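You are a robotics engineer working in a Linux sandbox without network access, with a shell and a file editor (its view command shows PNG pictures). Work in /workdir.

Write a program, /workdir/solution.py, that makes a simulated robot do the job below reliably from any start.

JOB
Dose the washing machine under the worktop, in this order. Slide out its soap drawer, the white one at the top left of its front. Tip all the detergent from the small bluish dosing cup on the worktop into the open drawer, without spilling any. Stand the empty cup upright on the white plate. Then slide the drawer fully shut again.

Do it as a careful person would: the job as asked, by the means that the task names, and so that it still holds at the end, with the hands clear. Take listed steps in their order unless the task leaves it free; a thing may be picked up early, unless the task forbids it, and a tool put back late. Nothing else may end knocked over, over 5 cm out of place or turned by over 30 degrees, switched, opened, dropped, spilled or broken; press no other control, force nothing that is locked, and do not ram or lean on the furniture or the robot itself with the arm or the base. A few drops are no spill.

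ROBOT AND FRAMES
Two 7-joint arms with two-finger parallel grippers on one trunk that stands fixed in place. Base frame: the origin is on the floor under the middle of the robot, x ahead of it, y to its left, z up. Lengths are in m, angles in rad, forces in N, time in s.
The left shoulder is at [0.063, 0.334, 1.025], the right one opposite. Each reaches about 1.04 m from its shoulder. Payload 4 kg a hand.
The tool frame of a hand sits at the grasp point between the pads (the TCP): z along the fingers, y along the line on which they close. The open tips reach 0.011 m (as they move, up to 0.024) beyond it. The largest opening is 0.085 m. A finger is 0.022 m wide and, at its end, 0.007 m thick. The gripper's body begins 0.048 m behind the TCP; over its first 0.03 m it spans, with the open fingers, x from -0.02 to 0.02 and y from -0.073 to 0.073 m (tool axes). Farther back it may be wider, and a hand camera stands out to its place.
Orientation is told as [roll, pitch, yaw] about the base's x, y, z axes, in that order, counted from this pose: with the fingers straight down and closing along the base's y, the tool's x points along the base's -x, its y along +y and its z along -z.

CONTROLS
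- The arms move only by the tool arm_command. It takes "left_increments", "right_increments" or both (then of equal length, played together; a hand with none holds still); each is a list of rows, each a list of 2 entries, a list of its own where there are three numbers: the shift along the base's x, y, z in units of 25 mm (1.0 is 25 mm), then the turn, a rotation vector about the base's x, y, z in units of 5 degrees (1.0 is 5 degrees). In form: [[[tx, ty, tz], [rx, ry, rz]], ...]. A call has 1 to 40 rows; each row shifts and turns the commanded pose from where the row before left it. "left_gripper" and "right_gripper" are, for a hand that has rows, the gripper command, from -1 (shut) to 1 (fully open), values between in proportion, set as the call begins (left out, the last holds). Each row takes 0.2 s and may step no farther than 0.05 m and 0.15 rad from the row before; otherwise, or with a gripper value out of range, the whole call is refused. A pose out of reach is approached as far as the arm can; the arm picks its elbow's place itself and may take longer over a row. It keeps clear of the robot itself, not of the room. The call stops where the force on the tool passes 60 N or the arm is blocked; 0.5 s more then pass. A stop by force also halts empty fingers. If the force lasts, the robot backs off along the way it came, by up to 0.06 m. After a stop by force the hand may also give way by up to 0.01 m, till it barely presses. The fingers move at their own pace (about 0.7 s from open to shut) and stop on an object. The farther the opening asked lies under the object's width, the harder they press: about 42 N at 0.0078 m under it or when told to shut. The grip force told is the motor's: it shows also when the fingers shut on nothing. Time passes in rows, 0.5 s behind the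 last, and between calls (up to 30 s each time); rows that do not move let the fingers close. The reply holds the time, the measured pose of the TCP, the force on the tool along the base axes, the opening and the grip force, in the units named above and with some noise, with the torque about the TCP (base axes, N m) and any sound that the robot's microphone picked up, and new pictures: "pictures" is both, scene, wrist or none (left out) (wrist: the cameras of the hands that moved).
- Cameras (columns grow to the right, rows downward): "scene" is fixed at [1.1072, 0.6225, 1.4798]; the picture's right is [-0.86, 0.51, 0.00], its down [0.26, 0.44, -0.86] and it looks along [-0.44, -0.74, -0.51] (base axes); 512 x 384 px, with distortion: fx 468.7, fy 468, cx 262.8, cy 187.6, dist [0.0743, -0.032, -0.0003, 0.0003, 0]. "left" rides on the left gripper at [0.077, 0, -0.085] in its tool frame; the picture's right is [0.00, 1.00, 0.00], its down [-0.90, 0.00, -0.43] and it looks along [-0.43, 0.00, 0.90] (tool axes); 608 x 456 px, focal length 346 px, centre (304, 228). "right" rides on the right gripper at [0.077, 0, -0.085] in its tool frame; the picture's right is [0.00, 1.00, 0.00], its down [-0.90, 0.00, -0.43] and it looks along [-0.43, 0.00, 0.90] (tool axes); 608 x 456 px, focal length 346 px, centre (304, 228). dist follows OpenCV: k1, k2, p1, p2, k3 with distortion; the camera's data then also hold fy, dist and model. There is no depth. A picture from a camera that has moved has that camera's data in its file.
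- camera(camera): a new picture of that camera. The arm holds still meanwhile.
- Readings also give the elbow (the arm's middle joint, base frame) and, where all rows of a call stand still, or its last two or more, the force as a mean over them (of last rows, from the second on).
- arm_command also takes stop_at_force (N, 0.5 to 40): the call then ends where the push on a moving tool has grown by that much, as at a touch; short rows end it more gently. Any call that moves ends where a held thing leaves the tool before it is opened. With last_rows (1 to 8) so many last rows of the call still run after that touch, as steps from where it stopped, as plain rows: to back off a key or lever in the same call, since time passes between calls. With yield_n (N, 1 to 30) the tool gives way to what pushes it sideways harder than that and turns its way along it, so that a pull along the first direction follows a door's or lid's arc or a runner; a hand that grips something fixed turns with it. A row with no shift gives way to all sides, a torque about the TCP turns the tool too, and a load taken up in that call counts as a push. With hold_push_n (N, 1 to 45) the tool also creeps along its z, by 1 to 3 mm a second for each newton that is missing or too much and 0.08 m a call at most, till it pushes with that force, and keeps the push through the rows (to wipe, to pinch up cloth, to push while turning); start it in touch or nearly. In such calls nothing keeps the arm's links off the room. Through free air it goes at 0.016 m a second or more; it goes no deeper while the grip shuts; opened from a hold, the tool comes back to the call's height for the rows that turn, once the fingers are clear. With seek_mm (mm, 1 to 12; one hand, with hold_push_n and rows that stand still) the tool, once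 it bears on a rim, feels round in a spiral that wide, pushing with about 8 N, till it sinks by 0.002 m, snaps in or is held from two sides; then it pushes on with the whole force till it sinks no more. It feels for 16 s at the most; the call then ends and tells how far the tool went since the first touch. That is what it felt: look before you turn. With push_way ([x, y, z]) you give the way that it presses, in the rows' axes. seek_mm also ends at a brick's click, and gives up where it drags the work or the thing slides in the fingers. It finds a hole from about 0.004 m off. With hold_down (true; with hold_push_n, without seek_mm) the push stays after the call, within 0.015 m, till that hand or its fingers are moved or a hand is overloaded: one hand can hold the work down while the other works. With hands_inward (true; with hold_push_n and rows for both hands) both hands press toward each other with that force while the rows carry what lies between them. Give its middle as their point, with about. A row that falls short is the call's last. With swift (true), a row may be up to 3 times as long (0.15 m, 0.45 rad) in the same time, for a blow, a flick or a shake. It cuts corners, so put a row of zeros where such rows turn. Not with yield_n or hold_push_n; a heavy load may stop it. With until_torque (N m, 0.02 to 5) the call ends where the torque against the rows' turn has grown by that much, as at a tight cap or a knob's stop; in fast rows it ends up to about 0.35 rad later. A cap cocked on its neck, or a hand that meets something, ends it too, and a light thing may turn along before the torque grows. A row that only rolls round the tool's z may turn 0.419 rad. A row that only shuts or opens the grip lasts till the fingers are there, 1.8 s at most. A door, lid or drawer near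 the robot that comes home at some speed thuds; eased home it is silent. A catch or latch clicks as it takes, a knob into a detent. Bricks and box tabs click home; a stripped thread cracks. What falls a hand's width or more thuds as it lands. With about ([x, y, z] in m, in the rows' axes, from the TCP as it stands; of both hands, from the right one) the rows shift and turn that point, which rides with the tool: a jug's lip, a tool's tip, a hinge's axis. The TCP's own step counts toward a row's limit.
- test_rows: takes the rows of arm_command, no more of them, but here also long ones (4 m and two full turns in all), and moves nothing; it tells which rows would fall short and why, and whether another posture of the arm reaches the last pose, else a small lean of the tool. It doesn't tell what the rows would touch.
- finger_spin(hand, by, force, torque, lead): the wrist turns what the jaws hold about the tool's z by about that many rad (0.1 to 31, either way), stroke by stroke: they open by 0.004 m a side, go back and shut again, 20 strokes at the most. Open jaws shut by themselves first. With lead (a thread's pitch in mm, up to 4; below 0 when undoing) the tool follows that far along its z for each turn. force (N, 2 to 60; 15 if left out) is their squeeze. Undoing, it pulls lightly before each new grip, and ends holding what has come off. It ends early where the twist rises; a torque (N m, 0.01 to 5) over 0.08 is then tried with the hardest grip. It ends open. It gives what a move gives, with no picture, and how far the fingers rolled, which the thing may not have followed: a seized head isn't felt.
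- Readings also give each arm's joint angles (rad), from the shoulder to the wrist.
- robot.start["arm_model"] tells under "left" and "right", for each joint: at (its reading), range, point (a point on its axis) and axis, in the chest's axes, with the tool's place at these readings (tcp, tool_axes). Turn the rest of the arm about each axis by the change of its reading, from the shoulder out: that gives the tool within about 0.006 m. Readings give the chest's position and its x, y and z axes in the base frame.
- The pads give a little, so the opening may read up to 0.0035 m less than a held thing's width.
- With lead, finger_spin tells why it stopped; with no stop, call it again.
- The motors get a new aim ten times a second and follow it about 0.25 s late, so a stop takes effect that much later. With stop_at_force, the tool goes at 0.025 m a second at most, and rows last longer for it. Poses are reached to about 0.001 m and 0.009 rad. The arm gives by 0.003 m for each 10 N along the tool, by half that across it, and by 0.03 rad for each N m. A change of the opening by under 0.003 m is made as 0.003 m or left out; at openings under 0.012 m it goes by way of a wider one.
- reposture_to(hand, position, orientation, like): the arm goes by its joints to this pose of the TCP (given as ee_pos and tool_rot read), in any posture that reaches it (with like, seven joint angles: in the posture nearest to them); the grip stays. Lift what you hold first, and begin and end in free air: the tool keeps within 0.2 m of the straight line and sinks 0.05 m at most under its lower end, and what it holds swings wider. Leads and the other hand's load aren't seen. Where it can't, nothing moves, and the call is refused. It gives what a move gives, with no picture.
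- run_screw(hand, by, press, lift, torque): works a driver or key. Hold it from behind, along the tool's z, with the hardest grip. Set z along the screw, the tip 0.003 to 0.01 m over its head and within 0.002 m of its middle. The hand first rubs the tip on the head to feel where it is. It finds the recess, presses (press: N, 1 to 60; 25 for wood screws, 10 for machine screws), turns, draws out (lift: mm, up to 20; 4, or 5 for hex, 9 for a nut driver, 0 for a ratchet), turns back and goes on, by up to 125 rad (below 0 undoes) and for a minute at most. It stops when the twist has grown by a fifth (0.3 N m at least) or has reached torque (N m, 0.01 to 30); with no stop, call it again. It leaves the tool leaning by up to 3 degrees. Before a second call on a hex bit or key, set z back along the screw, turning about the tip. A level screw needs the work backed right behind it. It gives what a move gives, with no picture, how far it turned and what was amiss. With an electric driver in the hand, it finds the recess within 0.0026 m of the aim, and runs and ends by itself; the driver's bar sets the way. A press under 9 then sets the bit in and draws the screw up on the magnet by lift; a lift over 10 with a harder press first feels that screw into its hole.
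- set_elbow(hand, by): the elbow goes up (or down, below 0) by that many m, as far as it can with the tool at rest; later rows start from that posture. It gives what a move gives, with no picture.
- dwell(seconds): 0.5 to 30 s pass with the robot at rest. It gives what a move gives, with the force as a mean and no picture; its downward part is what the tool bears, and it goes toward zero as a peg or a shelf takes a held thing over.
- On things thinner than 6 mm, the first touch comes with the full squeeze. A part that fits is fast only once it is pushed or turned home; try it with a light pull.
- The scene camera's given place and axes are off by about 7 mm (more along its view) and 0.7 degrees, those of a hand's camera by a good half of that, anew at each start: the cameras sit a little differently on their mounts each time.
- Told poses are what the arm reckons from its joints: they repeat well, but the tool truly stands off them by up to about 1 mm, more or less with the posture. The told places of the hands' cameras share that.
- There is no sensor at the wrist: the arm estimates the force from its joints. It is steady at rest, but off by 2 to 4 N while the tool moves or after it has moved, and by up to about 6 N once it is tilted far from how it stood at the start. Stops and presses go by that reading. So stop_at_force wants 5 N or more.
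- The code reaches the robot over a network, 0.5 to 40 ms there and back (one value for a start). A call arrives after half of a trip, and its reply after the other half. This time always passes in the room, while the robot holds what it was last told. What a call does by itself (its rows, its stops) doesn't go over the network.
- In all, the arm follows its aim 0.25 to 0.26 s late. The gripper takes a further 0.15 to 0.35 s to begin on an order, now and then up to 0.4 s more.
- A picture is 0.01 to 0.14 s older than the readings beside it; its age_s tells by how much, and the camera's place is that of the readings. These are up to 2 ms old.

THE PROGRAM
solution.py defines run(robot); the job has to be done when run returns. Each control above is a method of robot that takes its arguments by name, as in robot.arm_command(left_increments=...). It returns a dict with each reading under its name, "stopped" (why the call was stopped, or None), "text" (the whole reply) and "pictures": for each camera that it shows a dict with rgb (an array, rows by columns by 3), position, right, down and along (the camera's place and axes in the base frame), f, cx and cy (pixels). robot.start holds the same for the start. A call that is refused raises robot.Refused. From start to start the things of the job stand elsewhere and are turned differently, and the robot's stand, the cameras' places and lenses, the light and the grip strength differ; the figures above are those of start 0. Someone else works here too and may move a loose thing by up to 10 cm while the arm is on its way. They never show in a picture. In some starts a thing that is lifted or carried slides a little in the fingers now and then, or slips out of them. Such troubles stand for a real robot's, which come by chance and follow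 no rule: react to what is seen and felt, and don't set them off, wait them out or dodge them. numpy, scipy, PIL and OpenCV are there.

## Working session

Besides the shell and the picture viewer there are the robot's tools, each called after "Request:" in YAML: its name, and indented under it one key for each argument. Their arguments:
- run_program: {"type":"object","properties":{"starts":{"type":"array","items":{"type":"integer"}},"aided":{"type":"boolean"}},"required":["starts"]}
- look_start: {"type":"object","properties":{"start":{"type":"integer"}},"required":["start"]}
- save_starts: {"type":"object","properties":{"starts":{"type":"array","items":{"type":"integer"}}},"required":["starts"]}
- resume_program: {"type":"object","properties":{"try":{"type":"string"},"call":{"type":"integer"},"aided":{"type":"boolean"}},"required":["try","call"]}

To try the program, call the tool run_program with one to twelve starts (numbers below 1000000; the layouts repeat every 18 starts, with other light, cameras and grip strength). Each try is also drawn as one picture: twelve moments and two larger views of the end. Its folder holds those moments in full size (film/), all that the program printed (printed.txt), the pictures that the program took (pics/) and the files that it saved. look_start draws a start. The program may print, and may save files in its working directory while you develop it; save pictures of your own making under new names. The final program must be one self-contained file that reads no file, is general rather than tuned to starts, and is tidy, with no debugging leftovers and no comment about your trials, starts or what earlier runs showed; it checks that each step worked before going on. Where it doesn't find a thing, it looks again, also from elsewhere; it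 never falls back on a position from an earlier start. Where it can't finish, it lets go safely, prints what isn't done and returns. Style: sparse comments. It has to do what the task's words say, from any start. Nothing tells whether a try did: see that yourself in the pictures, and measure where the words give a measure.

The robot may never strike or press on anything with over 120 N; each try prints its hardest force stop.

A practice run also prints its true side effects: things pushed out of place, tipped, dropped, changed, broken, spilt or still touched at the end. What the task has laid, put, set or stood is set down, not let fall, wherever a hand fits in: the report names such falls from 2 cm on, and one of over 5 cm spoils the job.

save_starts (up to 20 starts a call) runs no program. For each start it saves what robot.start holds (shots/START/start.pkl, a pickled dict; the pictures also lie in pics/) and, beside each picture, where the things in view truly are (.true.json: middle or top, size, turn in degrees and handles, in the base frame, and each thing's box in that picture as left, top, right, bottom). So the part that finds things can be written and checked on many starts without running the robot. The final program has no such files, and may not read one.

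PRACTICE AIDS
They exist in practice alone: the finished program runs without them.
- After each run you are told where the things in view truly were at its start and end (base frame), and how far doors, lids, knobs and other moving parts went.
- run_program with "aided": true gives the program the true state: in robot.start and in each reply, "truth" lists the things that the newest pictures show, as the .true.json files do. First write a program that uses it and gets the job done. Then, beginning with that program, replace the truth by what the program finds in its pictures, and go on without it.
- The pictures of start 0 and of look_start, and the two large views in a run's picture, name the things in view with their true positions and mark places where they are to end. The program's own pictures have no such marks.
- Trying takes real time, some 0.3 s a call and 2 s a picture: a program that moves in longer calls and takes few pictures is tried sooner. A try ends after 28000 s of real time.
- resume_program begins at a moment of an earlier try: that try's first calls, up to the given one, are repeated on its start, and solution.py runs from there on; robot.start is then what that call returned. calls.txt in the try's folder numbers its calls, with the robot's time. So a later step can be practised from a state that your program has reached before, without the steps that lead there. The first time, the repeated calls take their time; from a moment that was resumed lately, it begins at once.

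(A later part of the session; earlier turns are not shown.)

```bash
cd /workdir && cat src/a_head.py && cat src/b_arm.py
```

```text
"""Dose the washing machine: open the soap drawer, pour, stand the cup on the plate, shut the drawer.

Kitchen frame: origin on the floor under the shut drawer's handle, x into the machine, y to its
left, z up. Only the shapes of things are given here; their places come from the pictures.
"""
import itertools

import cv2
import numpy as np
from scipy.optimize import least_squares
from scipy.spatial.transform import Rotation

TOP, UNDER = 0.90, 0.86         # worktop
FACE = 0.024                    # x of the shut drawer's face
HANDLE_Z, HANDLE_THICK = 0.7535, 0.023
DRAWER_TOP, PULL = 0.822, 0.18
BAY_Y, BAY_FRONT = 0.04, 0.046  # main wash compartment
CUP_FOOT, CUP_RIM, CUP_H = 0.0245, 0.028, 0.06
PLATE_R, PLATE_RIM, PLATE_WELL = 0.09, 0.92, 0.905
PORTHOLE = -0.187, 0.442, 0.235  # y, z, radius
GRASP_H = 0.034
WIDE = 0.085
DEG = np.pi / 180
CAMERAS = ['scene', 'left', 'right']
OTHER = {'left': 'right', 'right': 'left'}

# Edges of the kitchen: their ends, and how a picture changes toward their left.
EDGES = [
    ((0.006, -0.48, TOP), (0.006, 0.65, TOP), 'any'),              # worktop
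    ((0.006, -0.48, UNDER), (0.006, 0.65, UNDER), 'bluer'),
    ((0.028, 0.108, 0.82), (0.028, 0.108, 0.5), 'lighter'),        # machine's side
    ((0.026, -0.1075, 0.815), (0.026, -0.1075, 0.74), 'seam'),
    ((0.026, -0.09, 0.727), (0.026, -0.48, 0.727), 'seam'),
    ((FACE, -0.31, 0.785), (FACE, -0.31, 0.805), 'lighter'),       # display
    ((FACE, -0.45, 0.781), (FACE, -0.315, 0.781), 'lighter'),
]

# Boxes as x0, x1, y0, y1, z0, z1.
ROOM = np.array([
    [-0.002, 0.7, -3, 3, 0.858, TOP],        # worktop
    [0.021, 0.7, -3, 3, 0, TOP],             # fronts
    [-0.005, 0.1, -0.5, -0.14, 0.72, 0.82],  # dial and keys
    [-0.055, 0.1, -0.34, -0.05, 0, 0.67],    # porthole
    [-0.055, 0.1, -0.44, 0.05, 0, 0.61],
    [-0.13, 0.1, -0.48, -0.36, 0, 0.58],     # its handle
    [-0.305, 0.1, 0.113, 0.72, 0, 0.775],    # dishwasher door
    [0.0, 0.7, -3, -0.49, 0, 2.5],           # oven tower
    [-0.05, 0.7, -3, -0.53, 0, 2.5],         # its handles
    [-0.05, 0.7, 1.13, 3, 0, 2.5],           # tall cupboard
    [0.22, 0.7, -3, 3, 1.44, 2.5],           # wall cabinets
    [0.40, 0.7, 0.22, 1.2, 0, 1.5],          # plants and tap
    [0.57, 0.7, -3, 3, 0, 2.5],              # wall
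    [-3, 3, -3, 3, 1.8, 2.5],                # unseen: overhead
    [-3, -1.25, -3, 3, 0, 2.5],              # unseen: far side of the room
])
TRUNK = np.array([[-0.10, 0.175, -0.47, 0.47, 0, 0.745], [-0.09, -0.02, -0.035, 0.035, 0, 2.0]])

# Balls (x, y, z, radius) that cover a hand behind its fingers, in the tool frame.
HAND = np.array([
    [0, 0, -0.072, 0.026], [0, 0.052, -0.08, 0.018], [0, -0.052, -0.08, 0.018],
    [-0.035, 0, -0.1, 0.023], [0.084, 0, -0.102, 0.024], [0, 0, -0.115, 0.04], [0, 0, -0.15, 0.04],
    [0.06, 0.028, -0.157, 0.026], [0.06, -0.028, -0.157, 0.026],
    [0, 0, -0.19, 0.045], [0, 0, -0.23, 0.048], [0, 0, -0.27, 0.058], [0, 0, -0.31, 0.068],
])


class Failed(Exception):
    """A step cannot be finished."""


class Lost(Failed):
    """The cup has left the fingers."""


def shift(x, y=None, z=None):
    T = np.eye(4)
    T[:3, 3] = x if y is None else (x, y, z)
    return T


def turn(axis, angle):
    T = np.eye(4)
    T[:3, :3] = Rotation.from_rotvec(np.multiply(axis, angle)).as_matrix()
    return T


X, Y, Z = np.eye(3)
DOWN = np.diag([-1.0, 1, -1, 1])


def aim(yaw, pitch, roll=0.0):
    """Fingers toward yaw and pitch below level; with no roll the camera is on top."""
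    return turn(Z, yaw) @ turn(Y, pitch + np.pi / 2) @ turn(Z, np.pi + roll)


def apply(T, points):
    return points @ np.swapaxes(T[..., :3, :3], -1, -2) + T[..., None, :3, 3] if T.ndim > 2 \
        else points @ T[:3, :3].T + T[:3, 3]


def rotvec(A, B):
    """The turn from pose A to pose B, in the outer axes."""
    R = B[..., :3, :3] @ np.swapaxes(A[..., :3, :3], -1, -2)
    return Rotation.from_matrix(R.reshape(-1, 3, 3)).as_rotvec().reshape(R.shape[:-1])


def between(A, B, parts, spin=None):
    """Poses at the given parts of the straight way from A to B."""
    parts = np.asarray(parts)[:, None]
    spin = rotvec(A, B) if spin is None else spin
    T = np.tile(np.eye(4), (len(parts), 1, 1))
    T[:, :3, :3] = Rotation.from_rotvec(parts * spin).as_matrix() @ A[:3, :3]
    T[:, :3, 3] = A[:3, 3] + parts * (B[:3, 3] - A[:3, 3])
    return T


def line(A, B, n, spin=None):
    return between(A, B, np.arange(1, n + 1) / n, spin)


def box_distance(points, boxes):
    d = np.maximum(boxes[:, 0::2] - points[..., None, :], points[..., None, :] - boxes[:, 1::2])
    d = np.maximum(d, 0)
    return np.sqrt(np.einsum('...i,...i->...', d, d).min(-1))


def rod_distance(points, a, b):
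    d, ab = points - a, b - a
    t = np.clip((d * ab).sum(-1) / (ab * ab).sum(-1), 0, 1)
    return np.linalg.norm(d - t[..., None] * ab, axis=-1)


def tip_reach(gap):
    """How far the finger tips stand beyond the TCP."""
    return 0.024 - 0.013 * (gap / WIDE) ** 2.2


def hand_balls(gap):
    """The hand's balls; the first four are the pads."""
    y = gap / 2
    fingers = [[0, s * y0, z, r] for y0, z, r in [
        (y + 0.004, tip_reach(gap) - 0.01, 0.012), (y + 0.005, -0.012, 0.013),
        (y + 0.013, -0.038, 0.02), (0.046 + 0.12 * gap, -0.06, 0.018)] for s in (1, -1)]
    return np.vstack([fingers, HAND])


class Arm:
    """Kinematic model of one arm. All methods work on batches of postures."""

    def __init__(self, start, name):
        model = start['arm_model'][name]
        axes, origin = np.array(start['chest axes']).T, np.array(start['chest position'])
        self.name = name
        self.at = np.array(model['at'])
        self.low, self.high = np.array(model['range']).T
        self.points = np.array(model['point']) @ axes.T + origin
        self.axes = np.array(model['axis']) @ axes.T
        self.axes /= np.linalg.norm(self.axes, axis=1)[:, None]
        self.skew = np.array([np.cross(np.eye(3), a) for a in self.axes])
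        self.tcp = axes @ model['tcp'] + origin
        self.tool = Rotation.from_matrix(axes @ np.array(model['tool_axes']).T).as_matrix()
        self.shoulder = np.array([*self.points[0, :2], self.points[1, 2]])

    def forward(self, q):
        n, d = len(q), (q - self.at)[:, :, None, None]
        turns = np.eye(3) + np.sin(d) * self.skew + (1 - np.cos(d)) * (self.skew @ self.skew)
        R, t = np.tile(np.eye(3), (n, 1, 1)), np.zeros((n, 3))
        points, axes = np.empty((n, 7, 3)), np.empty((n, 7, 3))
        for j in range(7):
            points[:, j], axes[:, j] = R @ self.points[j] + t, R @ self.axes[j]
            R = R @ turns[:, j]
            t = points[:, j] - R @ self.points[j]
        T = np.tile(np.eye(4), (n, 1, 1))
        T[:, :3, :3], T[:, :3, 3] = R @ self.tool, R @ self.tcp + t
        return T, points, axes

    def step(self, q, goal, ease=0.0):
        """One least-norm step toward the goal, as the robot's controller takes it."""
        T, points, axes = self.forward(q)
        miss = np.hstack([goal[:, :3, 3] - T[:, :3, 3], 0.3 * rotvec(T, goal)])
        Jt = np.concatenate([np.cross(axes, T[:, None, :3, 3] - points), 0.3 * axes], 2)
        J = Jt.transpose(0, 2, 1)
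        away = ease * (np.clip(q, self.low + 0.35, self.high - 0.35) - q)[..., None]
        dq = (away + Jt @ np.linalg.solve(J @ Jt + 1e-4 * np.eye(6), miss[..., None] - J @ away))[..., 0]
        dq *= (0.5 / np.maximum(np.abs(dq).max(1), 0.5))[:, None]
        return np.clip(q + dq, self.low, self.high), np.linalg.norm(miss, axis=1)

    def postures(self, goals, near, tries):
        """Different postures that reach the goals: (index of the goal, posture)."""
        wrists = apply(goals, np.array([[0, 0, -0.31]]))[:, 0] - self.shoulder
        span = np.linalg.norm(wrists, axis=1)
        index = np.repeat(np.flatnonzero((span > 0.25) & (span < 0.73)), tries)
        if not len(index):
            return index, np.empty((0, 7))
        rng = np.random.default_rng(0)
        q = rng.uniform([-0.9, -0.3, -1.5, 0.8, -2.6, -1.6, -2.6], [0.9, 1.4, 1.5, 2.0, 2.6, 1.6, 2.6],
                        (len(index), 7))
        q[:, 0] += np.sign(self.axes[0, 2]) * np.arctan2(wrists[index, 1], wrists[index, 0])
        q[::tries] = near
        for k in range(24):
            q, miss = self.step(q, goals[index], 0.5 * (k < 21))
        keep = np.flatnonzero(miss < 1e-3)
        _, first = np.unique(np.c_[index[keep], np.round(q[keep] / 0.4)], axis=0, return_index=True)
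        return index[keep[first]], q[keep[first]]

    def slack(self, q):
        return np.minimum(q - self.low, self.high - q).min(1)


class Space:
    """What one arm has to keep clear of."""

    def __init__(self, arm, kitchen, boxes, rods, gap=WIDE, pads=True, held=None):
        self.arm, self.into_kitchen, self.boxes, self.rods = arm, np.linalg.inv(kitchen), boxes, rods
        self.hand = hand_balls(gap)[0 if pads else 4:]
        if held is not None:
            self.hand = np.vstack([self.hand, [*held[:3, 3] + held[:3, 2] * CUP_H / 2, 0.03]])

    def balls(self, q):
        T, joints, _ = self.arm.forward(q)
        w = np.linspace(0, 1, 6)[:5, None]
        fore = joints[:, 3, None] * (1 - w) + joints[:, 5, None] * w
        upper = joints[:, 1, None] * (0.8 - 0.8 * w) + joints[:, 3, None] * (0.2 + 0.8 * w)
        radii = np.r_[self.hand[:, 3], 0.09, 0.075, 0.07, 0.07, 0.07, np.full(5, 0.075)]
        return np.concatenate([apply(T, self.hand[:, :3]), fore, upper], 1), radii, joints

    def clearance(self, q):
        balls, radii, joints = self.balls(q)
        n = len(self.hand)
        d = np.minimum(box_distance(apply(self.into_kitchen, balls), self.boxes),
                       box_distance(balls, TRUNK) - 0.015)
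        for a, b, r in self.rods:
            d = np.minimum(d, rod_distance(balls, a, b) - r)
        shoulder = self.arm.shoulder
        d[:, :-5] = np.minimum(d[:, :-5], rod_distance(balls[:, :-5], shoulder - 0.3 * Z, shoulder) - 0.07)
        d[:, :n] = np.minimum(d[:, :n], rod_distance(balls[:, :n], shoulder, joints[:, 3, None]) - 0.07)
        return (d - radii).min(1)

    def strain(self, q):
        """Zero for an easy posture, growing near limits and obstacles, infinite if unusable."""
        slack, room = self.arm.slack(q), self.clearance(q)
        cost = (np.maximum(0.4 - slack, 0) / 0.15) ** 2 + (np.maximum(0.015 - room, 0) / 0.012) ** 2
        return np.where((slack < 0.1) | (room < 0.003), np.inf, cost)

    def trace(self, q, paths):
        """Follow one path of poses from each posture; gives the last postures and the worst strain."""
        q, worst = q.copy(), np.zeros(len(q))
        for k in range(paths.shape[1]):
            live = np.flatnonzero(np.isfinite(worst))
            if not len(live):
                break
            new = q[live]
            for _ in range(3):
                new, miss = self.arm.step(new, paths[live, k], 0.1)
            swing = np.abs(new - q[live]).max(1)
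            cost = self.strain(new) + (np.maximum(swing - 0.3, 0) / 0.15) ** 2
            worst[live] = np.where(miss < 0.002, np.maximum(worst[live], cost), np.inf)
            q[live] = new
        return q, worst

    def route(self, start, goal):
        """Corners of a free way in joint space, or None."""
        ends = np.array([start, goal])
        room = self.clearance(ends)

        def free(a, b):
            q = np.linspace(a, b, int(np.abs(b - a).max() / 0.05) + 2)
            away = np.abs(q[:, None] - ends)[..., :6].max(2)
            need = np.minimum((room - 0.004 + 0.04 * away).min(1), 0.03)
            return (self.clearance(q) > need).all()

        if free(start, goal):
            return [goal]
        rng = np.random.default_rng(0)
        trees = [[(start, None)], [(goal, None)]]

        def grow(tree, target):
            i = int(np.argmin([np.abs(q - target) @ JOINT_WEIGHT for q, _ in tree]))
            for _ in range(8):
                q = tree[i][0]
                part = 0.5 / max(np.abs(target - q).max(), 0.5)
                if not free(q, q + part * (target - q)):
                    return i, False
                tree.append((q + part * (target - q), i))
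                i = len(tree) - 1
                if part == 1:
                    return i, True
            return i, False

        def branch(tree, i):
            return [] if i is None else branch(tree, tree[i][1]) + [tree[i][0]]

        for k in range(300):
            target = start + rng.random() * (goal - start) + rng.normal(0, 0.35 + k / 300, 7)
            target = np.clip(target, self.arm.low + 0.3, self.arm.high - 0.3)
            i, _ = grow(trees[k % 2], target)
            j, met = grow(trees[1 - k % 2], trees[k % 2][i][0])
            if met:
                i, j = (j, i) if k % 2 else (i, j)
                way, corners, i = branch(trees[0], i) + branch(trees[1], j)[::-1], [], 0
                while i < len(way) - 1:
                    i = next(j for j in range(len(way) - 1, i, -1) if j == i + 1 or free(way[i], way[j]))
                    corners.append(way[i])
                return corners
        return None


JOINT_WEIGHT = np.array([1, 1, 0.6, 0.7, 0.4, 0.5, 0.15])
```

```bash
cd /workdir && cat src/c_plan.py && cat src/e_job.py
```

```text
def handle_grasp(yaw, pitch, roll, y):
    """Pose that pinches the handle from above and below, and the opening at which it bites."""
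    T = aim(yaw, pitch, roll)
    along, up = T[:3, 2], T[:3, 1] * np.sign(T[2, 1])
    corner = FACE - 0.002 - 0.007 * up[0]
    gap = np.cos(pitch) * (HANDLE_THICK + (corner + 0.002) * np.tan(pitch) / np.cos(yaw))
    tip = np.array([corner - 0.011 * abs(np.sin(yaw)), y, HANDLE_Z + HANDLE_THICK / 2])
    return shift(tip - tip_reach(gap) * along - gap / 2 * up) @ T, gap


def finger_lead(T, gap):
    """How far the foremost corner of the fingers lies beyond the TCP along x."""
    return np.abs(T[0, :3]) @ [0.011, gap / 2 + 0.007, tip_reach(gap)]


def cup_grasp(spot, yaw, pitch):
    return shift(spot + GRASP_H * Z) @ aim(yaw, pitch) @ shift(-0.004 * Z)


def hover(grasp):
    """Behind and above a cup grasp, with the fingers higher than the cup."""
    back = np.array([*grasp[:2, 2], 0])
    return shift(-0.085 * back / np.linalg.norm(back) + 0.075 * Z) @ grasp


def pour_poses(upright, held, side, opening, tilts):
    """Tool poses that tip the cup toward `side` with its lip over the middle of the compartment."""
    toward = np.array([np.cos(side), np.sin(side), 0])
    lip_at = np.array([(BAY_FRONT - opening) / 2, BAY_Y, 0]) - POUR_LEAD * toward
    R = Rotation.from_rotvec(np.outer(tilts, np.cross(Z, toward))).as_matrix()
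    foot = upright[:3, :3] @ held[:3, 3]
    lip = foot + CUP_H * Z + CUP_RIM * toward
    balls = hand_balls(2 * CUP_RIM)[:15]
    parts = np.vstack([balls[:, :3] @ upright[:3, :3].T, foot + CUP_FOOT * toward]) - lip
    under = (np.r_[balls[:, 3], 0.006] - R[:, 2] @ parts.T).max(1)
    T = np.tile(np.eye(4), (len(tilts), 1, 1))
    T[:, :3, :3] = R @ upright[:3, :3]
    T[:, :3, 3] = lip_at - R @ lip
    T[:, 2, 3] += DRAWER_TOP + 0.014 + np.maximum.accumulate(np.maximum(under, 0.02)[::-1])[::-1]
    return T


def viewpoint(eye, target, roll):
    """Tool pose that puts the hand's camera at `eye`, looking at `target`."""
    d = np.subtract(target, eye)
    camera = shift(eye) @ aim(np.arctan2(d[1], d[0]), np.arctan2(-d[2], np.hypot(d[0], d[1])), roll)
    return camera @ turn(Y, 0.445) @ shift(-0.077, 0, 0.085)


def heading(T):
    return np.arctan2(T[1, 2], T[0, 2])


def wrap(angle):
    return (angle + np.pi) % (2 * np.pi) - np.pi


class Plan:
    """A chain of chosen moves for one arm, with the posture and pose it ends in."""

    def __init__(self, **facts):
        self.__dict__.update(facts)

    def then(self, **facts):
        return Plan(**{**self.__dict__, **facts})


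def best(plans, count, kind=lambda plan: 0, each=None):
    """The cheapest plans, with at most `each` of one kind."""
    seen, kept = {}, []
    for plan in sorted(plans, key=lambda p: p.cost):
        seen[kind(plan)] = seen.get(kind(plan), 0) + 1
        if np.isfinite(plan.cost) and seen[kind(plan)] <= (each or count):
            kept.append(plan)
    return kept[:count]


POUR_LEAD = 0.012
FULL_TILT = 120 * DEG
CARRY_Z = TOP + GRASP_H + 0.06


class Job:
    def __init__(self, robot):
        self.robot, self.now = robot, robot.start
        self.arms = {name: Arm(robot.start, name) for name in ('left', 'right')}
        self.kitchen = None
        self.cup = self.plate = None    # foot of each, in the kitchen frame
        self.opening = 0.0
        self.held = None                # (hand, cup's pose in the tool frame)
        self.todo = ['open the drawer', 'pour the detergent', 'stand the cup on the plate', 'shut the drawer']

    # Readings and plain moves; poses are in the kitchen frame.

    def joints(self, hand):
        return np.array(self.now[hand + '_joint angles'])

    def gap(self, hand):
        return self.now[hand + '_finger_gap']

    def force(self, hand):
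        return self.kitchen[:3, :3].T @ self.now[hand + '_ft_force']

    def pose(self, hand):
        T = shift(self.now[hand + '_ee_pos'])
        T[:3, :3] = Rotation.from_euler('xyz', self.now[hand + '_tool_rot']).as_matrix()
        return np.linalg.inv(self.kitchen) @ T @ DOWN

    def rows(self, poses):
        poses = self.kitchen @ np.asarray(poses)
        shifts = np.diff(poses[:, :3, 3], axis=0) / 0.025
        return np.stack([shifts, rotvec(poses[:-1], poses[1:]) / (5 * DEG)], 1).tolist()

    def play(self, hand, poses, **options):
        """Run through the poses from the first of them; tells whether a stop ended the move."""
        rows = self.rows(poses)
        for k in range(0, len(rows), 40):
            self.now = self.robot.arm_command(**{hand + '_increments': rows[k:k + 40]}, **options)
            if self.held and self.gap(self.held[0]) < 2 * CUP_FOOT - 0.001:
                self.held = None
                raise Lost('the cup slipped out of the fingers')
            if self.now['stopped']:
                return True
        return False

    def move(self, hand, goal, speed=0.12, spin=None):
        """A smooth straight move through free air."""
        start = self.pose(hand)
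        spin = rotvec(start, goal) if spin is None else spin
        length = max(np.linalg.norm(goal[:3, 3] - start[:3, 3]), 0.25 * np.linalg.norm(spin))
        t = np.linspace(0, 1, int(1.5 * length / (0.2 * speed)) + 3)
        self.play(hand, between(start, goal, t * t * (3 - 2 * t), spin))
        self.expect(hand, goal)

    def expect(self, hand, goal):
        here = self.pose(hand)
        if np.linalg.norm(here[:3, 3] - goal[:3, 3]) > 0.008 or np.linalg.norm(rotvec(here, goal)) > 0.06:
            raise Failed(f'the {hand} hand did not get where it was sent ({self.now["stopped"]})')

    def slide(self, hand, by, step, **options):
        """A shift from the commanded pose, for moves in contact."""
        parts = np.linspace(0, 1, int(np.linalg.norm(by) / step) + 2)
        return self.play(hand, [shift(part * np.asarray(by)) for part in parts], **options)

    def grip(self, hand, gap):
        self.now = self.robot.arm_command(**{hand + '_increments': [[[0, 0, 0], [0, 0, 0]]],
                                             hand + '_gripper': 2 * gap / WIDE - 1})

    # Planning.

    def space(self, hand, *, cup=True, drawer=True, transit=False, **hand_state):
        boxes = [*ROOM]
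        if drawer and self.opening > 0.005:
            boxes.append([FACE - self.opening, 0.1, -0.105, 0.105, 0.728, DRAWER_TOP])
        if drawer:
            boxes.append([-0.002 - self.opening, 0.1, -0.06, 0.06, 0.742, 0.765])
        if transit:
            boxes.append([0.02, 0.7, -3, 3, 0, TOP + CUP_H])
        for spot, r, top in [(self.plate, PLATE_R, PLATE_RIM), (cup and self.cup, CUP_RIM + 0.015, TOP + 0.08)]:
            if isinstance(spot, np.ndarray):
                boxes += [[spot[0] - a, spot[0] + a, spot[1] - b, spot[1] + b, 0, top]
                          for a, b in r * np.array([[1, 0.55], [0.55, 1], [0.8, 0.8]])]
        other = self.arms[OTHER[hand]]
        rods = [(other.shoulder - 0.3 * Z, other.shoulder + 0.3 * Z, 0.08)]
        if transit:
            T, joints, _ = other.forward(self.joints(other.name)[None])
            chain = [other.shoulder, joints[0, 3], joints[0, 5], T[0, :3, 3]]
            rods += [(a, b, 0.09) for a, b in zip(chain, chain[1:])]
        return Space(self.arms[hand], self.kitchen, np.array(boxes), rods, **hand_state)

    def begin(self, hand, options, tries=12):
        """Plans that start at the `pose` of each option, one for every posture that reaches it."""
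        near = self.joints(hand)
        index, postures = self.arms[hand].postures(self.kitchen @ np.array([o['pose'] for o in options]),
                                                   near, tries)
        strain = self.space(hand, gap=options[0].get('gap', WIDE)).strain(postures) if len(index) else []
        return [Plan(**options[i], hand=hand, q=q, first=q, sweep=[q], entry=options[i]['pose']).then(
            cost=options[i]['cost'] + s + 0.08 * np.abs(q - near) @ JOINT_WEIGHT)
            for i, q, s in zip(index, postures, strain) if np.isfinite(s)]

    def extend(self, plans, space, options):
        """Carry each plan on along each of the paths that `options` gives for it."""
        tries = [(plan, option) for plan in plans for option in options(plan)]
        if not tries:
            return []
        q, strain = space.trace(np.array([plan.q for plan, _ in tries]),
                                self.kitchen @ np.array([option['path'] for _, option in tries]))
        return [plan.then(**option).then(q=q[k], sweep=plan.sweep + [q[k]], pose=option['path'][-1],
                                         cost=plan.cost + strain[k] + option.get('cost', 0))
                for k, (plan, option) in enumerate(tries) if np.isfinite(strain[k])]

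    def here(self, hand, **facts):
        q = self.joints(hand)
        return [Plan(hand=hand, q=q, first=q, sweep=[q], pose=self.pose(hand), cost=0, **facts)]

    def pull_plans(self, hand):
        options = []
        for yaw, pitch, roll, y in itertools.product([0, 15, -15, 30, -30, 42, -42, 54, -54], [0, 10, 18, 24],
                                                     [90, -90], [0, 0.03, -0.03]):
            grasp, bite = handle_grasp(yaw * DEG, pitch * DEG, roll * DEG, y)
            options.append(dict(pose=shift(-0.07, 0, 0.02) @ grasp, grasp=grasp, bite=bite, gap=0.05,
                                cost=(bite - 0.02) ** 2 * 5e3 + (yaw / 70) ** 2 + 8 * abs(y)))

        def paths(plan):
            out = shift(-PULL - 0.03, 0, 0) @ plan.grasp
            yield dict(path=np.concatenate([[shift(-0.04 * X) @ plan.grasp, plan.grasp],
                                            line(plan.grasp, out, 5), line(out, shift(0.1 * Z) @ out, 2)]))
        return self.extend(self.begin(hand, options), self.space(hand, drawer=False, gap=0.05, pads=False), paths)

    def push_plans(self, hand):
        options = []
        for yaw, pitch, roll, y in itertools.product([0, 20, -20, 38, -38, 52, -52], [15, 28, 40],
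                                                     [0, 90, -90, 180], [0, 0.04, -0.04]):
            T = aim(yaw * DEG, pitch * DEG, roll * DEG)
            home = shift(FACE - finger_lead(T, 0), y, 0.797 - tip_reach(0) * T[2, 2]) @ T
            options.append(dict(pose=shift(-self.opening - 0.035, 0, 0.08) @ home, home=home, gap=0,
                                cost=(yaw / 45) ** 2 + (pitch / 50) ** 2 + 8 * abs(y)))

        def paths(plan):
            low = shift(-0.08 * Z) @ plan.pose
            yield dict(path=np.concatenate([line(plan.pose, low, 2), line(low, plan.home, 5),
                                            [shift(-0.06 * X) @ plan.home]]))
        return self.extend(self.begin(hand, options), self.space(hand, drawer=False, gap=0, pads=False), paths)

    def bearing(self, hand, spot):
        d = spot[:2] - apply(np.linalg.inv(self.kitchen), self.arms[hand].shoulder)[:2]
        return np.arctan2(d[1], d[0])

    def grasp_plans(self, hand):
        options = []
        yaws = [*range(-120, 121, 15), self.bearing(hand, self.cup) / DEG]
        for yaw, pitch in itertools.product(yaws, [22, 28, 36, 46]):
            grasp = cup_grasp(self.cup, yaw * DEG, pitch * DEG)
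            options.append(dict(pose=hover(grasp), grasp=grasp, pitch=pitch * DEG, cost=abs(pitch - 26) / 60,
                                held=np.linalg.inv(grasp) @ shift(self.cup)))
        return best(self.descend(self.begin(hand, options)), 60, lambda p: id(p.grasp), 3)

    def descend(self, plans):
        def paths(plan):
            up = shift((CARRY_Z - plan.grasp[2, 3]) * Z) @ plan.grasp
            yield dict(path=np.concatenate([line(plan.pose, plan.grasp, 3), line(plan.grasp, up, 2)]))
        return self.extend(plans, self.space(plans[0].hand, cup=False), paths) if plans else []

    def carries(self, plan, spot, span=150):
        """Level ways for the held cup to above a spot, ending with the hand turned in different ways."""
        for yaw in np.r_[np.arange(-120, 121, 15) * DEG, self.bearing(plan.hand, spot)]:
            spin = wrap(yaw - heading(plan.pose))
            if abs(spin) < span * DEG:
                end = turn(Z, spin) @ plan.pose
                end[:3, 3] = *(spot[:2] - (end[:3, :3] @ plan.held[:3, 3])[:2]), CARRY_Z
                yield line(plan.pose, end, 10, spin * Z), spin

    def pour_plans(self, plans):
        if not plans:
            return []
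        space = self.space(plans[0].hand, cup=False, gap=2 * CUP_RIM, held=plans[0].held)
        bay = np.array([(BAY_FRONT - self.opening) / 2, BAY_Y])

        def carries(plan):
            for path, spin in self.carries(plan, bay):
                yield dict(path=path, over_bay=path[-1], cost=0.15 * abs(spin))

        def pours(plan):
            for side in np.array([90, -90, 68, -68, 45, -45, 110, -110]) * DEG:
                toward = heading(plan.pose) + side
                path = pour_poses(plan.pose, plan.held, toward, self.opening, np.linspace(0, FULL_TILT, 10))
                yield dict(path=np.concatenate([line(plan.pose, path[0], 3), path[1:]]), toward=toward,
                           cost=0.6 * abs(abs(side) - 80 * DEG) + 15 * (path[-1, 2, 3] - 0.9), poised=plan.q)
        plans = best(self.extend(plans, space, carries), 150, lambda p: id(p.first), 5)
        plans = best(self.extend(plans, space, pours), 60, lambda p: id(p.first), 4)
        return [plan.then(q=plan.poised, pose=plan.over_bay) for plan in plans]

    def place_plans(self, plans, spot):
        if not plans:
            return []

        def paths(plan):
            away = self.bearing(plan.hand, spot)
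            for short in [0, 0.009, 0.018]:
                for path, spin in self.carries(plan, spot - short * np.array([np.cos(away), np.sin(away), 0])):
                    if short and abs(wrap(heading(path[-1]) - away)) > 1e-3:
                        continue
                    down = shift((spot[2] + 0.003 - (path[-1] @ plan.held)[2, 3]) * Z) @ path[-1]
                    yield dict(path=np.concatenate([path, line(path[-1], down, 2), line(down, hover(down), 3)]),
                               over_spot=path[-1], cost=0.15 * abs(spin) + 60 * short)
        return best(self.extend(plans, self.space(plans[0].hand, cup=False), paths), 20, lambda p: id(p.first), 1)
```

```bash
cd /workdir && cat src/d_vision.py
```

```text
class View:
    """A picture, its camera, and the pixels that the robot itself does not cover."""

    def __init__(self, name, picture, balls, radii):
        self.name, self.mounted, self.pose = name, np.eye(4), None
        self.mounted[:3] = np.array([picture[k] for k in ('right', 'down', 'along', 'position')]).T
        self.focal = np.array([picture['f'], picture.get('fy', picture['f'])])
        self.centre = np.array([picture['cx'], picture['cy']]) - 0.5
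        rgb = np.asarray(picture['rgb'], np.float32)
        clear = np.pad(np.ones(np.subtract(rgb.shape[:2], 4), np.float32), 2)
        if 'dist' in picture:
            K = np.vstack([np.c_[np.diag(self.focal), self.centre], Z])
            rgb, clear = (cv2.undistort(a, K, np.array(picture['dist'])) for a in (rgb, clear))
        red, green, blue = cv2.split(cv2.GaussianBlur(rgb, (0, 0), 1.0) + 8)
        self.light, self.tint = green, np.log(blue / np.sqrt(red * green))
        balls = apply(np.linalg.inv(self.mounted), balls)
        rays = self.rays(self.grid(4), np.eye(4))
        along = rays @ balls.T / np.linalg.norm(rays, axis=-1)[..., None]
        free = ((along < 0.02) | ((balls ** 2).sum(1) - along ** 2 > radii ** 2)).all(-1)
        self.clear = np.float32((cv2.resize(np.float32(free), clear.shape[::-1]) > 0.99) & (clear > 0.99))

    def grid(self, step):
        return np.stack(np.meshgrid(*(np.arange(step / 2, n, step) for n in self.light.shape[::-1])), -1)

    def rays(self, pixels, pose=None):
        flat = (pixels - self.centre) / self.focal
        return np.concatenate([flat, np.ones_like(flat[..., :1])], -1) @ (
            self.pose if pose is None else pose)[:3, :3].T

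    def on_level(self, pixels, z, pose=None):
        """Where the pixels' rays meet a level plane; far away where they do not."""
        eye, rays = (self.pose if pose is None else pose)[:3, 3], self.rays(pixels, pose)
        reach = (z - eye[2]) / rays[..., 2:]
        return eye + np.where(reach > 0, reach, 1e3) * rays

    def pixels(self, points, pose=None):
        p = apply(np.linalg.inv(self.pose if pose is None else pose), points)
        return np.where(p[..., 2:] > 0.02, self.centre + self.focal * p[..., :2] / np.maximum(p[..., 2:], 0.02), -99)


def sample(image, pixels):
    flat = np.float32(pixels).reshape(-1, 2)
    padded = np.pad(flat, ((0, -len(flat) % 256), (0, 0))).reshape(-1, 256, 2)
    values = cv2.remap(np.float32(image), padded, None, cv2.INTER_LINEAR)
    return values.ravel()[:len(flat)].reshape(pixels.shape[:-1])


def ramp(value, scale):
    return np.clip(value / scale, -1, 1)


def ring(radius, z, angles):
    return np.stack(np.broadcast_arrays(radius * np.cos(angles), radius * np.sin(angles), z), -1)


def in_sight(point, eye):
    """Whether a point of an edge shows plainly from the eye."""
    if point[2] >= UNDER:
        return (eye[0] > -0.03) == (point[2] > UNDER)
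    under_worktop = point + (eye - point) * point[0] / max(point[0] - eye[0], 1e-3)
    return eye[0] < -0.1 and under_worktop[2] < UNDER - 0.005 and not 0.1 < point[1] < eye[1] - 0.01


def guess_kitchen(views):
    """Tries each long line as the worktop's edge and slides the machine along it: (place, evidence)."""
    guesses, samples = set(), []
    for view in views:
        pixels = view.grid(10).reshape(-1, 2)
        pixels = pixels[sample(view.clear, pixels) > 0.99]
        level, tint = sample(view.light, pixels), sample(view.tint, pixels)
        beige = np.min([ramp(level - 80, 20), ramp(-0.03 - tint, 0.05), ramp(tint + 0.42, 0.08)], 0)
        white = np.minimum(ramp(level - 85, 30), ramp(tint + 0.02, 0.06))
        samples.append((view.mounted[:3, 3], view.rays(pixels, view.mounted), beige, white, ramp(65 - level, 20)))
        for image in (view.light, 128 + 200 * view.tint):
            found = cv2.createLineSegmentDetector().detect(np.uint8(np.clip(image, 0, 255)))[0]
            ends = np.empty((0, 2, 2)) if found is None else found.reshape(-1, 2, 2)
            ends = ends[np.linalg.norm(ends[:, 0] - ends[:, 1], axis=1) > 60]
            for z in (TOP, UNDER):
                for a, b in view.on_level(ends, z, view.mounted)[..., :2]:
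                    inward = np.array([a[1] - b[1], b[0] - a[0]]) / np.linalg.norm(a - b)
                    inward *= np.sign(inward @ a)
                    if 0.25 < inward @ a < 1.0:
                        guesses.add((round(np.arctan2(inward[1], inward[0]), 2), round(inward @ a, 2)))
    found, slides = [(0, 0, None)], np.arange(-1.2, 1.2, 0.01)
    for yaw, distance in guesses:
        into = np.linalg.inv(turn(Z, yaw) @ shift(distance * X))
        top_score, scores = 0, np.zeros((3, len(slides)))
        for eye, rays, beige, white, dark in samples:
            eye, rays = apply(into, eye), rays @ into[:3, :3].T

            def meet(axis, value):
                reach = (value - eye[axis]) / rays[:, axis]
                return eye + np.where(reach > 0, reach, 1e3)[:, None] * rays
            top, under, front = meet(2, TOP), meet(2, UNDER), meet(0, FACE)
            on_top = ((top[:, 0] > 0) | (under[:, 0] > 0)) & (top[:, 0] < 0.5)
            top_score += beige[on_top].sum()
            facing = ~on_top & (eye[0] < 0) & (np.abs(front[:, 2] - 0.47) < 0.38)
            y, side, door = (p[facing, 1] - slides[:, None] for p in (front, meet(0, FACE + 0.06), meet(0, -0.015)))
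            radius = np.hypot(door - PORTHOLE[0], meet(0, -0.015)[facing, 2] - PORTHOLE[1])
            beyond = np.minimum(y, side) > 0.108
            scores += [((y > -0.49) & ~beyond & (radius > PORTHOLE[2])) @ white[facing],
                       (radius < PORTHOLE[2] - 0.02) @ dark[facing], (beyond & (y < 0.3)) @ dark[facing]]
        total = 0.5 * top_score + np.array([2, 1, 0.5]) @ scores
        k = np.argmax(total)
        found.append((total[k], scores[:2, k].min(), [*(turn(Z, yaw) @ [distance, slides[k], 0, 1])[:2], yaw]))
    _, evidence, place = max(found, key=lambda f: f[0])
    return place, evidence


class Sight:
    """The kitchen's place and each camera's mounting error, fitted to the edges seen so far."""

    def __init__(self, place):
        self.state = np.r_[place, np.zeros(18)]
        self.prior = self.state.copy()
        self.spread = np.r_[0.05, 0.05, 0.05, np.outer([1, 0.6, 0.6], [0.004, 0.004, 0.009, 0.007, 0.007, 0.007]).ravel()]
        self.marks, self.touches = {}, []

    def kitchen(self, state=None):
        x, y, yaw = (self.state if state is None else state)[:3]
        return shift(x, y, 0) @ turn(Z, yaw)

    def camera(self, view, state=None):
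        error = (self.state if state is None else state)[3:].reshape(3, 6)[CAMERAS.index(view.name)]
        return np.linalg.inv(self.kitchen(state)) @ view.mounted @ shift(error[:3]) @ turn(error[3:], 1)

    def mark(self, view, reach):
        """Looks up to `reach` across each expected edge: (points, normals, pixels found, edge numbers)."""
        pose, marks = self.camera(view), []
        eye, images = pose[:3, 3], (view.light, view.light * view.tint)
        for number, (a, b, kind) in enumerate(EDGES):
            ends = np.linspace(a, b, int(np.linalg.norm(np.subtract(a, b)) / 0.025) + 2)
            for p, q in zip(ends, ends[1:]):
                middle = (p + q) / 2
                if not in_sight(middle, eye):
                    continue
                piece = view.pixels(np.linspace(p, q, 6), pose)
                way = piece[-1] - piece[0]
                if piece.min() < 0 or np.linalg.norm(way) < 3:
                    continue
                normal = np.array([way[1], -way[0]]) / np.linalg.norm(way)
                far = int(np.clip(reach * view.focal[0] / np.linalg.norm(middle - eye), 4, 60))
                across = np.arange(-far - 3, far + 4)
                pixels = piece + across[:, None, None] * normal
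                if sample(view.clear, pixels).min() < 0.99:
                    continue
                light, blue = (sample(image, pixels).mean(1) for image in images)
                rise, bluer = light[5:-1] - light[1:-5], blue[5:-1] - blue[1:-5]
                strength = {'lighter': rise / 35, 'bluer': bluer / 10, 'any': np.hypot(rise, 2 * bluer) / 15,
                            'seam': (np.minimum(light[6:], light[:-6]) - light[3:-3]) / 7}[kind]
                k = np.argmax(strength)
                if strength[k] > 1 and 0 < k < len(strength) - 1:
                    left, peak, right = strength[k - 1:k + 2]
                    offset = k - far + 0.5 * (right - left) / (2 * peak - left - right + 1e-9)
                    marks.append([*middle, *normal, *(view.pixels(middle, pose) + offset * normal), number])
        marks = np.array(marks).reshape(-1, 8)
        return marks[:, :3], marks[:, 3:5], marks[:, 5:7], marks[:, 7].astype(int)

    def misses(self, view, state):
        points, normals, found, _ = self.marks[view]
        return ((view.pixels(points, self.camera(view, state)) - found) * normals).sum(1)

    def fit(self, scale):
        def residuals(state):
            parts = [(state - self.prior) / self.spread]
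            parts += [[(apply(np.linalg.inv(self.kitchen(state)), p)[0] - FACE) / 0.0007] for p in self.touches]
            for view, marks in self.marks.items():
                miss = self.misses(view, state) / scale
                share = np.bincount(marks[3], minlength=1)[marks[3]]
                parts.append(np.sign(miss) * np.sqrt(np.log1p(miss ** 2) * 3 / (share + 2)) * scale)
            return np.concatenate(parts)
        self.state = least_squares(residuals, self.state, x_scale=self.spread, max_nfev=25).x

    def add(self, views, reaches):
        """Fits to more pictures; tells how many marks in them agree on the machine's place along the worktop."""
        for reach in reaches:
            for view in views:
                self.marks[view] = self.mark(view, reach)
            self.fit(1.5 + 100 * reach)
        upright = np.array([a[2] != b[2] for a, b, _ in EDGES])
        return sum((upright[self.marks[v][3]] & (np.abs(self.misses(v, self.state)) < 3)).sum() for v in views)


def on_worktop(points, margin=0.0):
    return (np.abs(points[..., 0] - 0.275) < 0.27 - margin) & (np.abs(points[..., 1] - 0.09) < 0.58 - margin)


def against_worktop(view):
    """The pixels that have the worktop behind them, and the picture's tint and light relative to it."""
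    bare = on_worktop(view.on_level(view.grid(1) - 0.5, TOP), 0.008) & (view.clear > 0)
    usual = bare if bare.any() else ...
    return bare, view.tint - np.median(view.tint[usual]), view.light / np.median(view.light[usual])


def patches(mask):
    count, labels, stats, _ = cv2.connectedComponentsWithStats(np.uint8(mask))
    return [np.argwhere(labels == k)[:, ::-1].astype(float) for k in range(1, count) if stats[k, 4] >= 15]


def spots_round(middle, span, step):
    offsets = np.arange(-span, span + step, step)
    spots = np.stack(np.meshgrid(middle[0] + offsets, middle[1] + offsets, middle[2]), -1).reshape(-1, 3)
    return spots[on_worktop(spots, 0.01)]


def match_outline(view, image, spots, outline, scale):
    """The spot at which the image is most plainly higher inside an outline than outside: (score, spot)."""
    spots = spots[sample(np.ones_like(image), view.pixels(spots)) > 0]
    if not len(spots):
        return 0, None
    away = (spots[:, :2] - view.pose[:2, 3]) @ [[1], [1j]]
    values, seen = [], True
    for side in outline:
        flat = away / np.abs(away) * (side[:, :2] @ [1, 1j])
        pixels = view.pixels(spots[:, None] + np.stack(np.broadcast_arrays(flat.real, flat.imag, side[:, 2]), -1))
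        values.append(sample(image, pixels))
        seen = seen & (sample(view.clear, pixels) > 0.99)
    score = (ramp(values[0] - values[1], scale) * seen).sum(1) / (seen.sum(1) + 0.2 * seen.shape[1])
    k = np.argmax(score)
    return score[k], spots[(score > score[k] - 0.04) & (np.linalg.norm(spots - spots[k], axis=1) < 0.015)].mean(0)


def find_plate(view):
    _, bluer, light = against_worktop(view)
    pale = cv2.GaussianBlur(np.minimum(bluer + 0.25 * np.log(light), light - 0.65), (0, 0), 0.8)
    angles = np.linspace(0, 2 * np.pi, 48, False)
    outline = [ring(PLATE_R + d, PLATE_RIM - PLATE_WELL, angles) for d in (-0.008, 0.008)]
    spots = spots_round((0.275, 0.09, PLATE_WELL), 0.6, 0.006)
    return match_outline(view, pale, spots[on_worktop(spots, 0.04) & (spots[:, 0] < 0.46)], outline, 0.08)


def find_glass(view, near, span):
    """The upright cup by its faint blue outline, which shows only from close by."""
    far, sides = np.linspace(-np.pi / 2, np.pi / 2, 13), np.array([1, -1]) * np.pi / 2
    outline = [np.vstack([ring(CUP_RIM + d, CUP_H + d / 2, far), ring(CUP_FOOT + d, -d / 2, far[::2] + np.pi)]
                         + [ring(CUP_FOOT + d + h * (CUP_RIM - CUP_FOOT), h * CUP_H, sides)
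                            for h in np.linspace(0.1, 0.9, 7)]) for d in (-0.003, 0.003)]
    return match_outline(view, cv2.GaussianBlur(view.tint, (0, 0), 1.5), spots_round(near, span, 0.002), outline, 0.03)


def find_detergent(view):
    """The foot of the full cup, from a dark blue patch of the right size that stands free on the worktop."""
    bare, bluer, light = against_worktop(view)
    angles, found = np.linspace(0, 2 * np.pi, 24, False), [(0, None)]
    ways = ring(1, 0, angles)[:, :2]
    for patch in patches(bare & (bluer > 0.17) & (light < 0.85)):
        foot = view.on_level(patch.mean(0), TOP + 0.02) - 0.02 * Z
        body = view.pixels(foot + ring(CUP_FOOT, np.array([[0], [0.035]]), angles).reshape(-1, 3))
        size = len(patch) / max(cv2.contourArea(cv2.convexHull(np.float32(body))), 1)
        free = sample(bare, patch[np.argmax(patch @ ways.T, 0)] + 2 * ways).mean()
        depth = np.percentile(sample(bluer, patch), 85)
        if 0.25 < size < 1.5 and free > 0.4 and depth > 0.27 and cv2.contourArea(
                cv2.convexHull(np.float32(patch))) < 1.3 * len(patch):
            found.append((depth * free, foot))
    return max(found, key=lambda f: f[0])


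def find_level(view, foot):
    """How far above `foot` the detergent's surface is in the held cup; None if the cup shows none."""
    angles = np.linspace(0, 2 * np.pi, 60)
    cup = view.pixels(foot + ring(CUP_RIM, np.array([[-0.02], [CUP_H]]), angles).reshape(-1, 3))
    inside = cv2.fillConvexPoly(np.zeros(view.tint.shape, np.uint8), cv2.convexHull(np.int32(cup)), 1)
    deep = cv2.morphologyEx(np.uint8(inside & (view.tint > 0.22)), cv2.MORPH_OPEN, np.ones((7, 7)))
    patch = max(patches(deep), key=len, default=[])
    if len(patch) < 2000:
        return None
    ways = ring(1, 0, np.linspace(-np.pi, 0, 13))[:, :2]

    def misses(x):
        surface = view.pixels(foot + x[0] * view.pose[:3, 0] + ring(x[1], x[2], angles))
        return (surface @ ways.T).max(0) - (patch @ ways.T).max(0)
    return least_squares(misses, [0, CUP_FOOT, GRASP_H], loss='soft_l1', x_scale=0.01).x[2]
```

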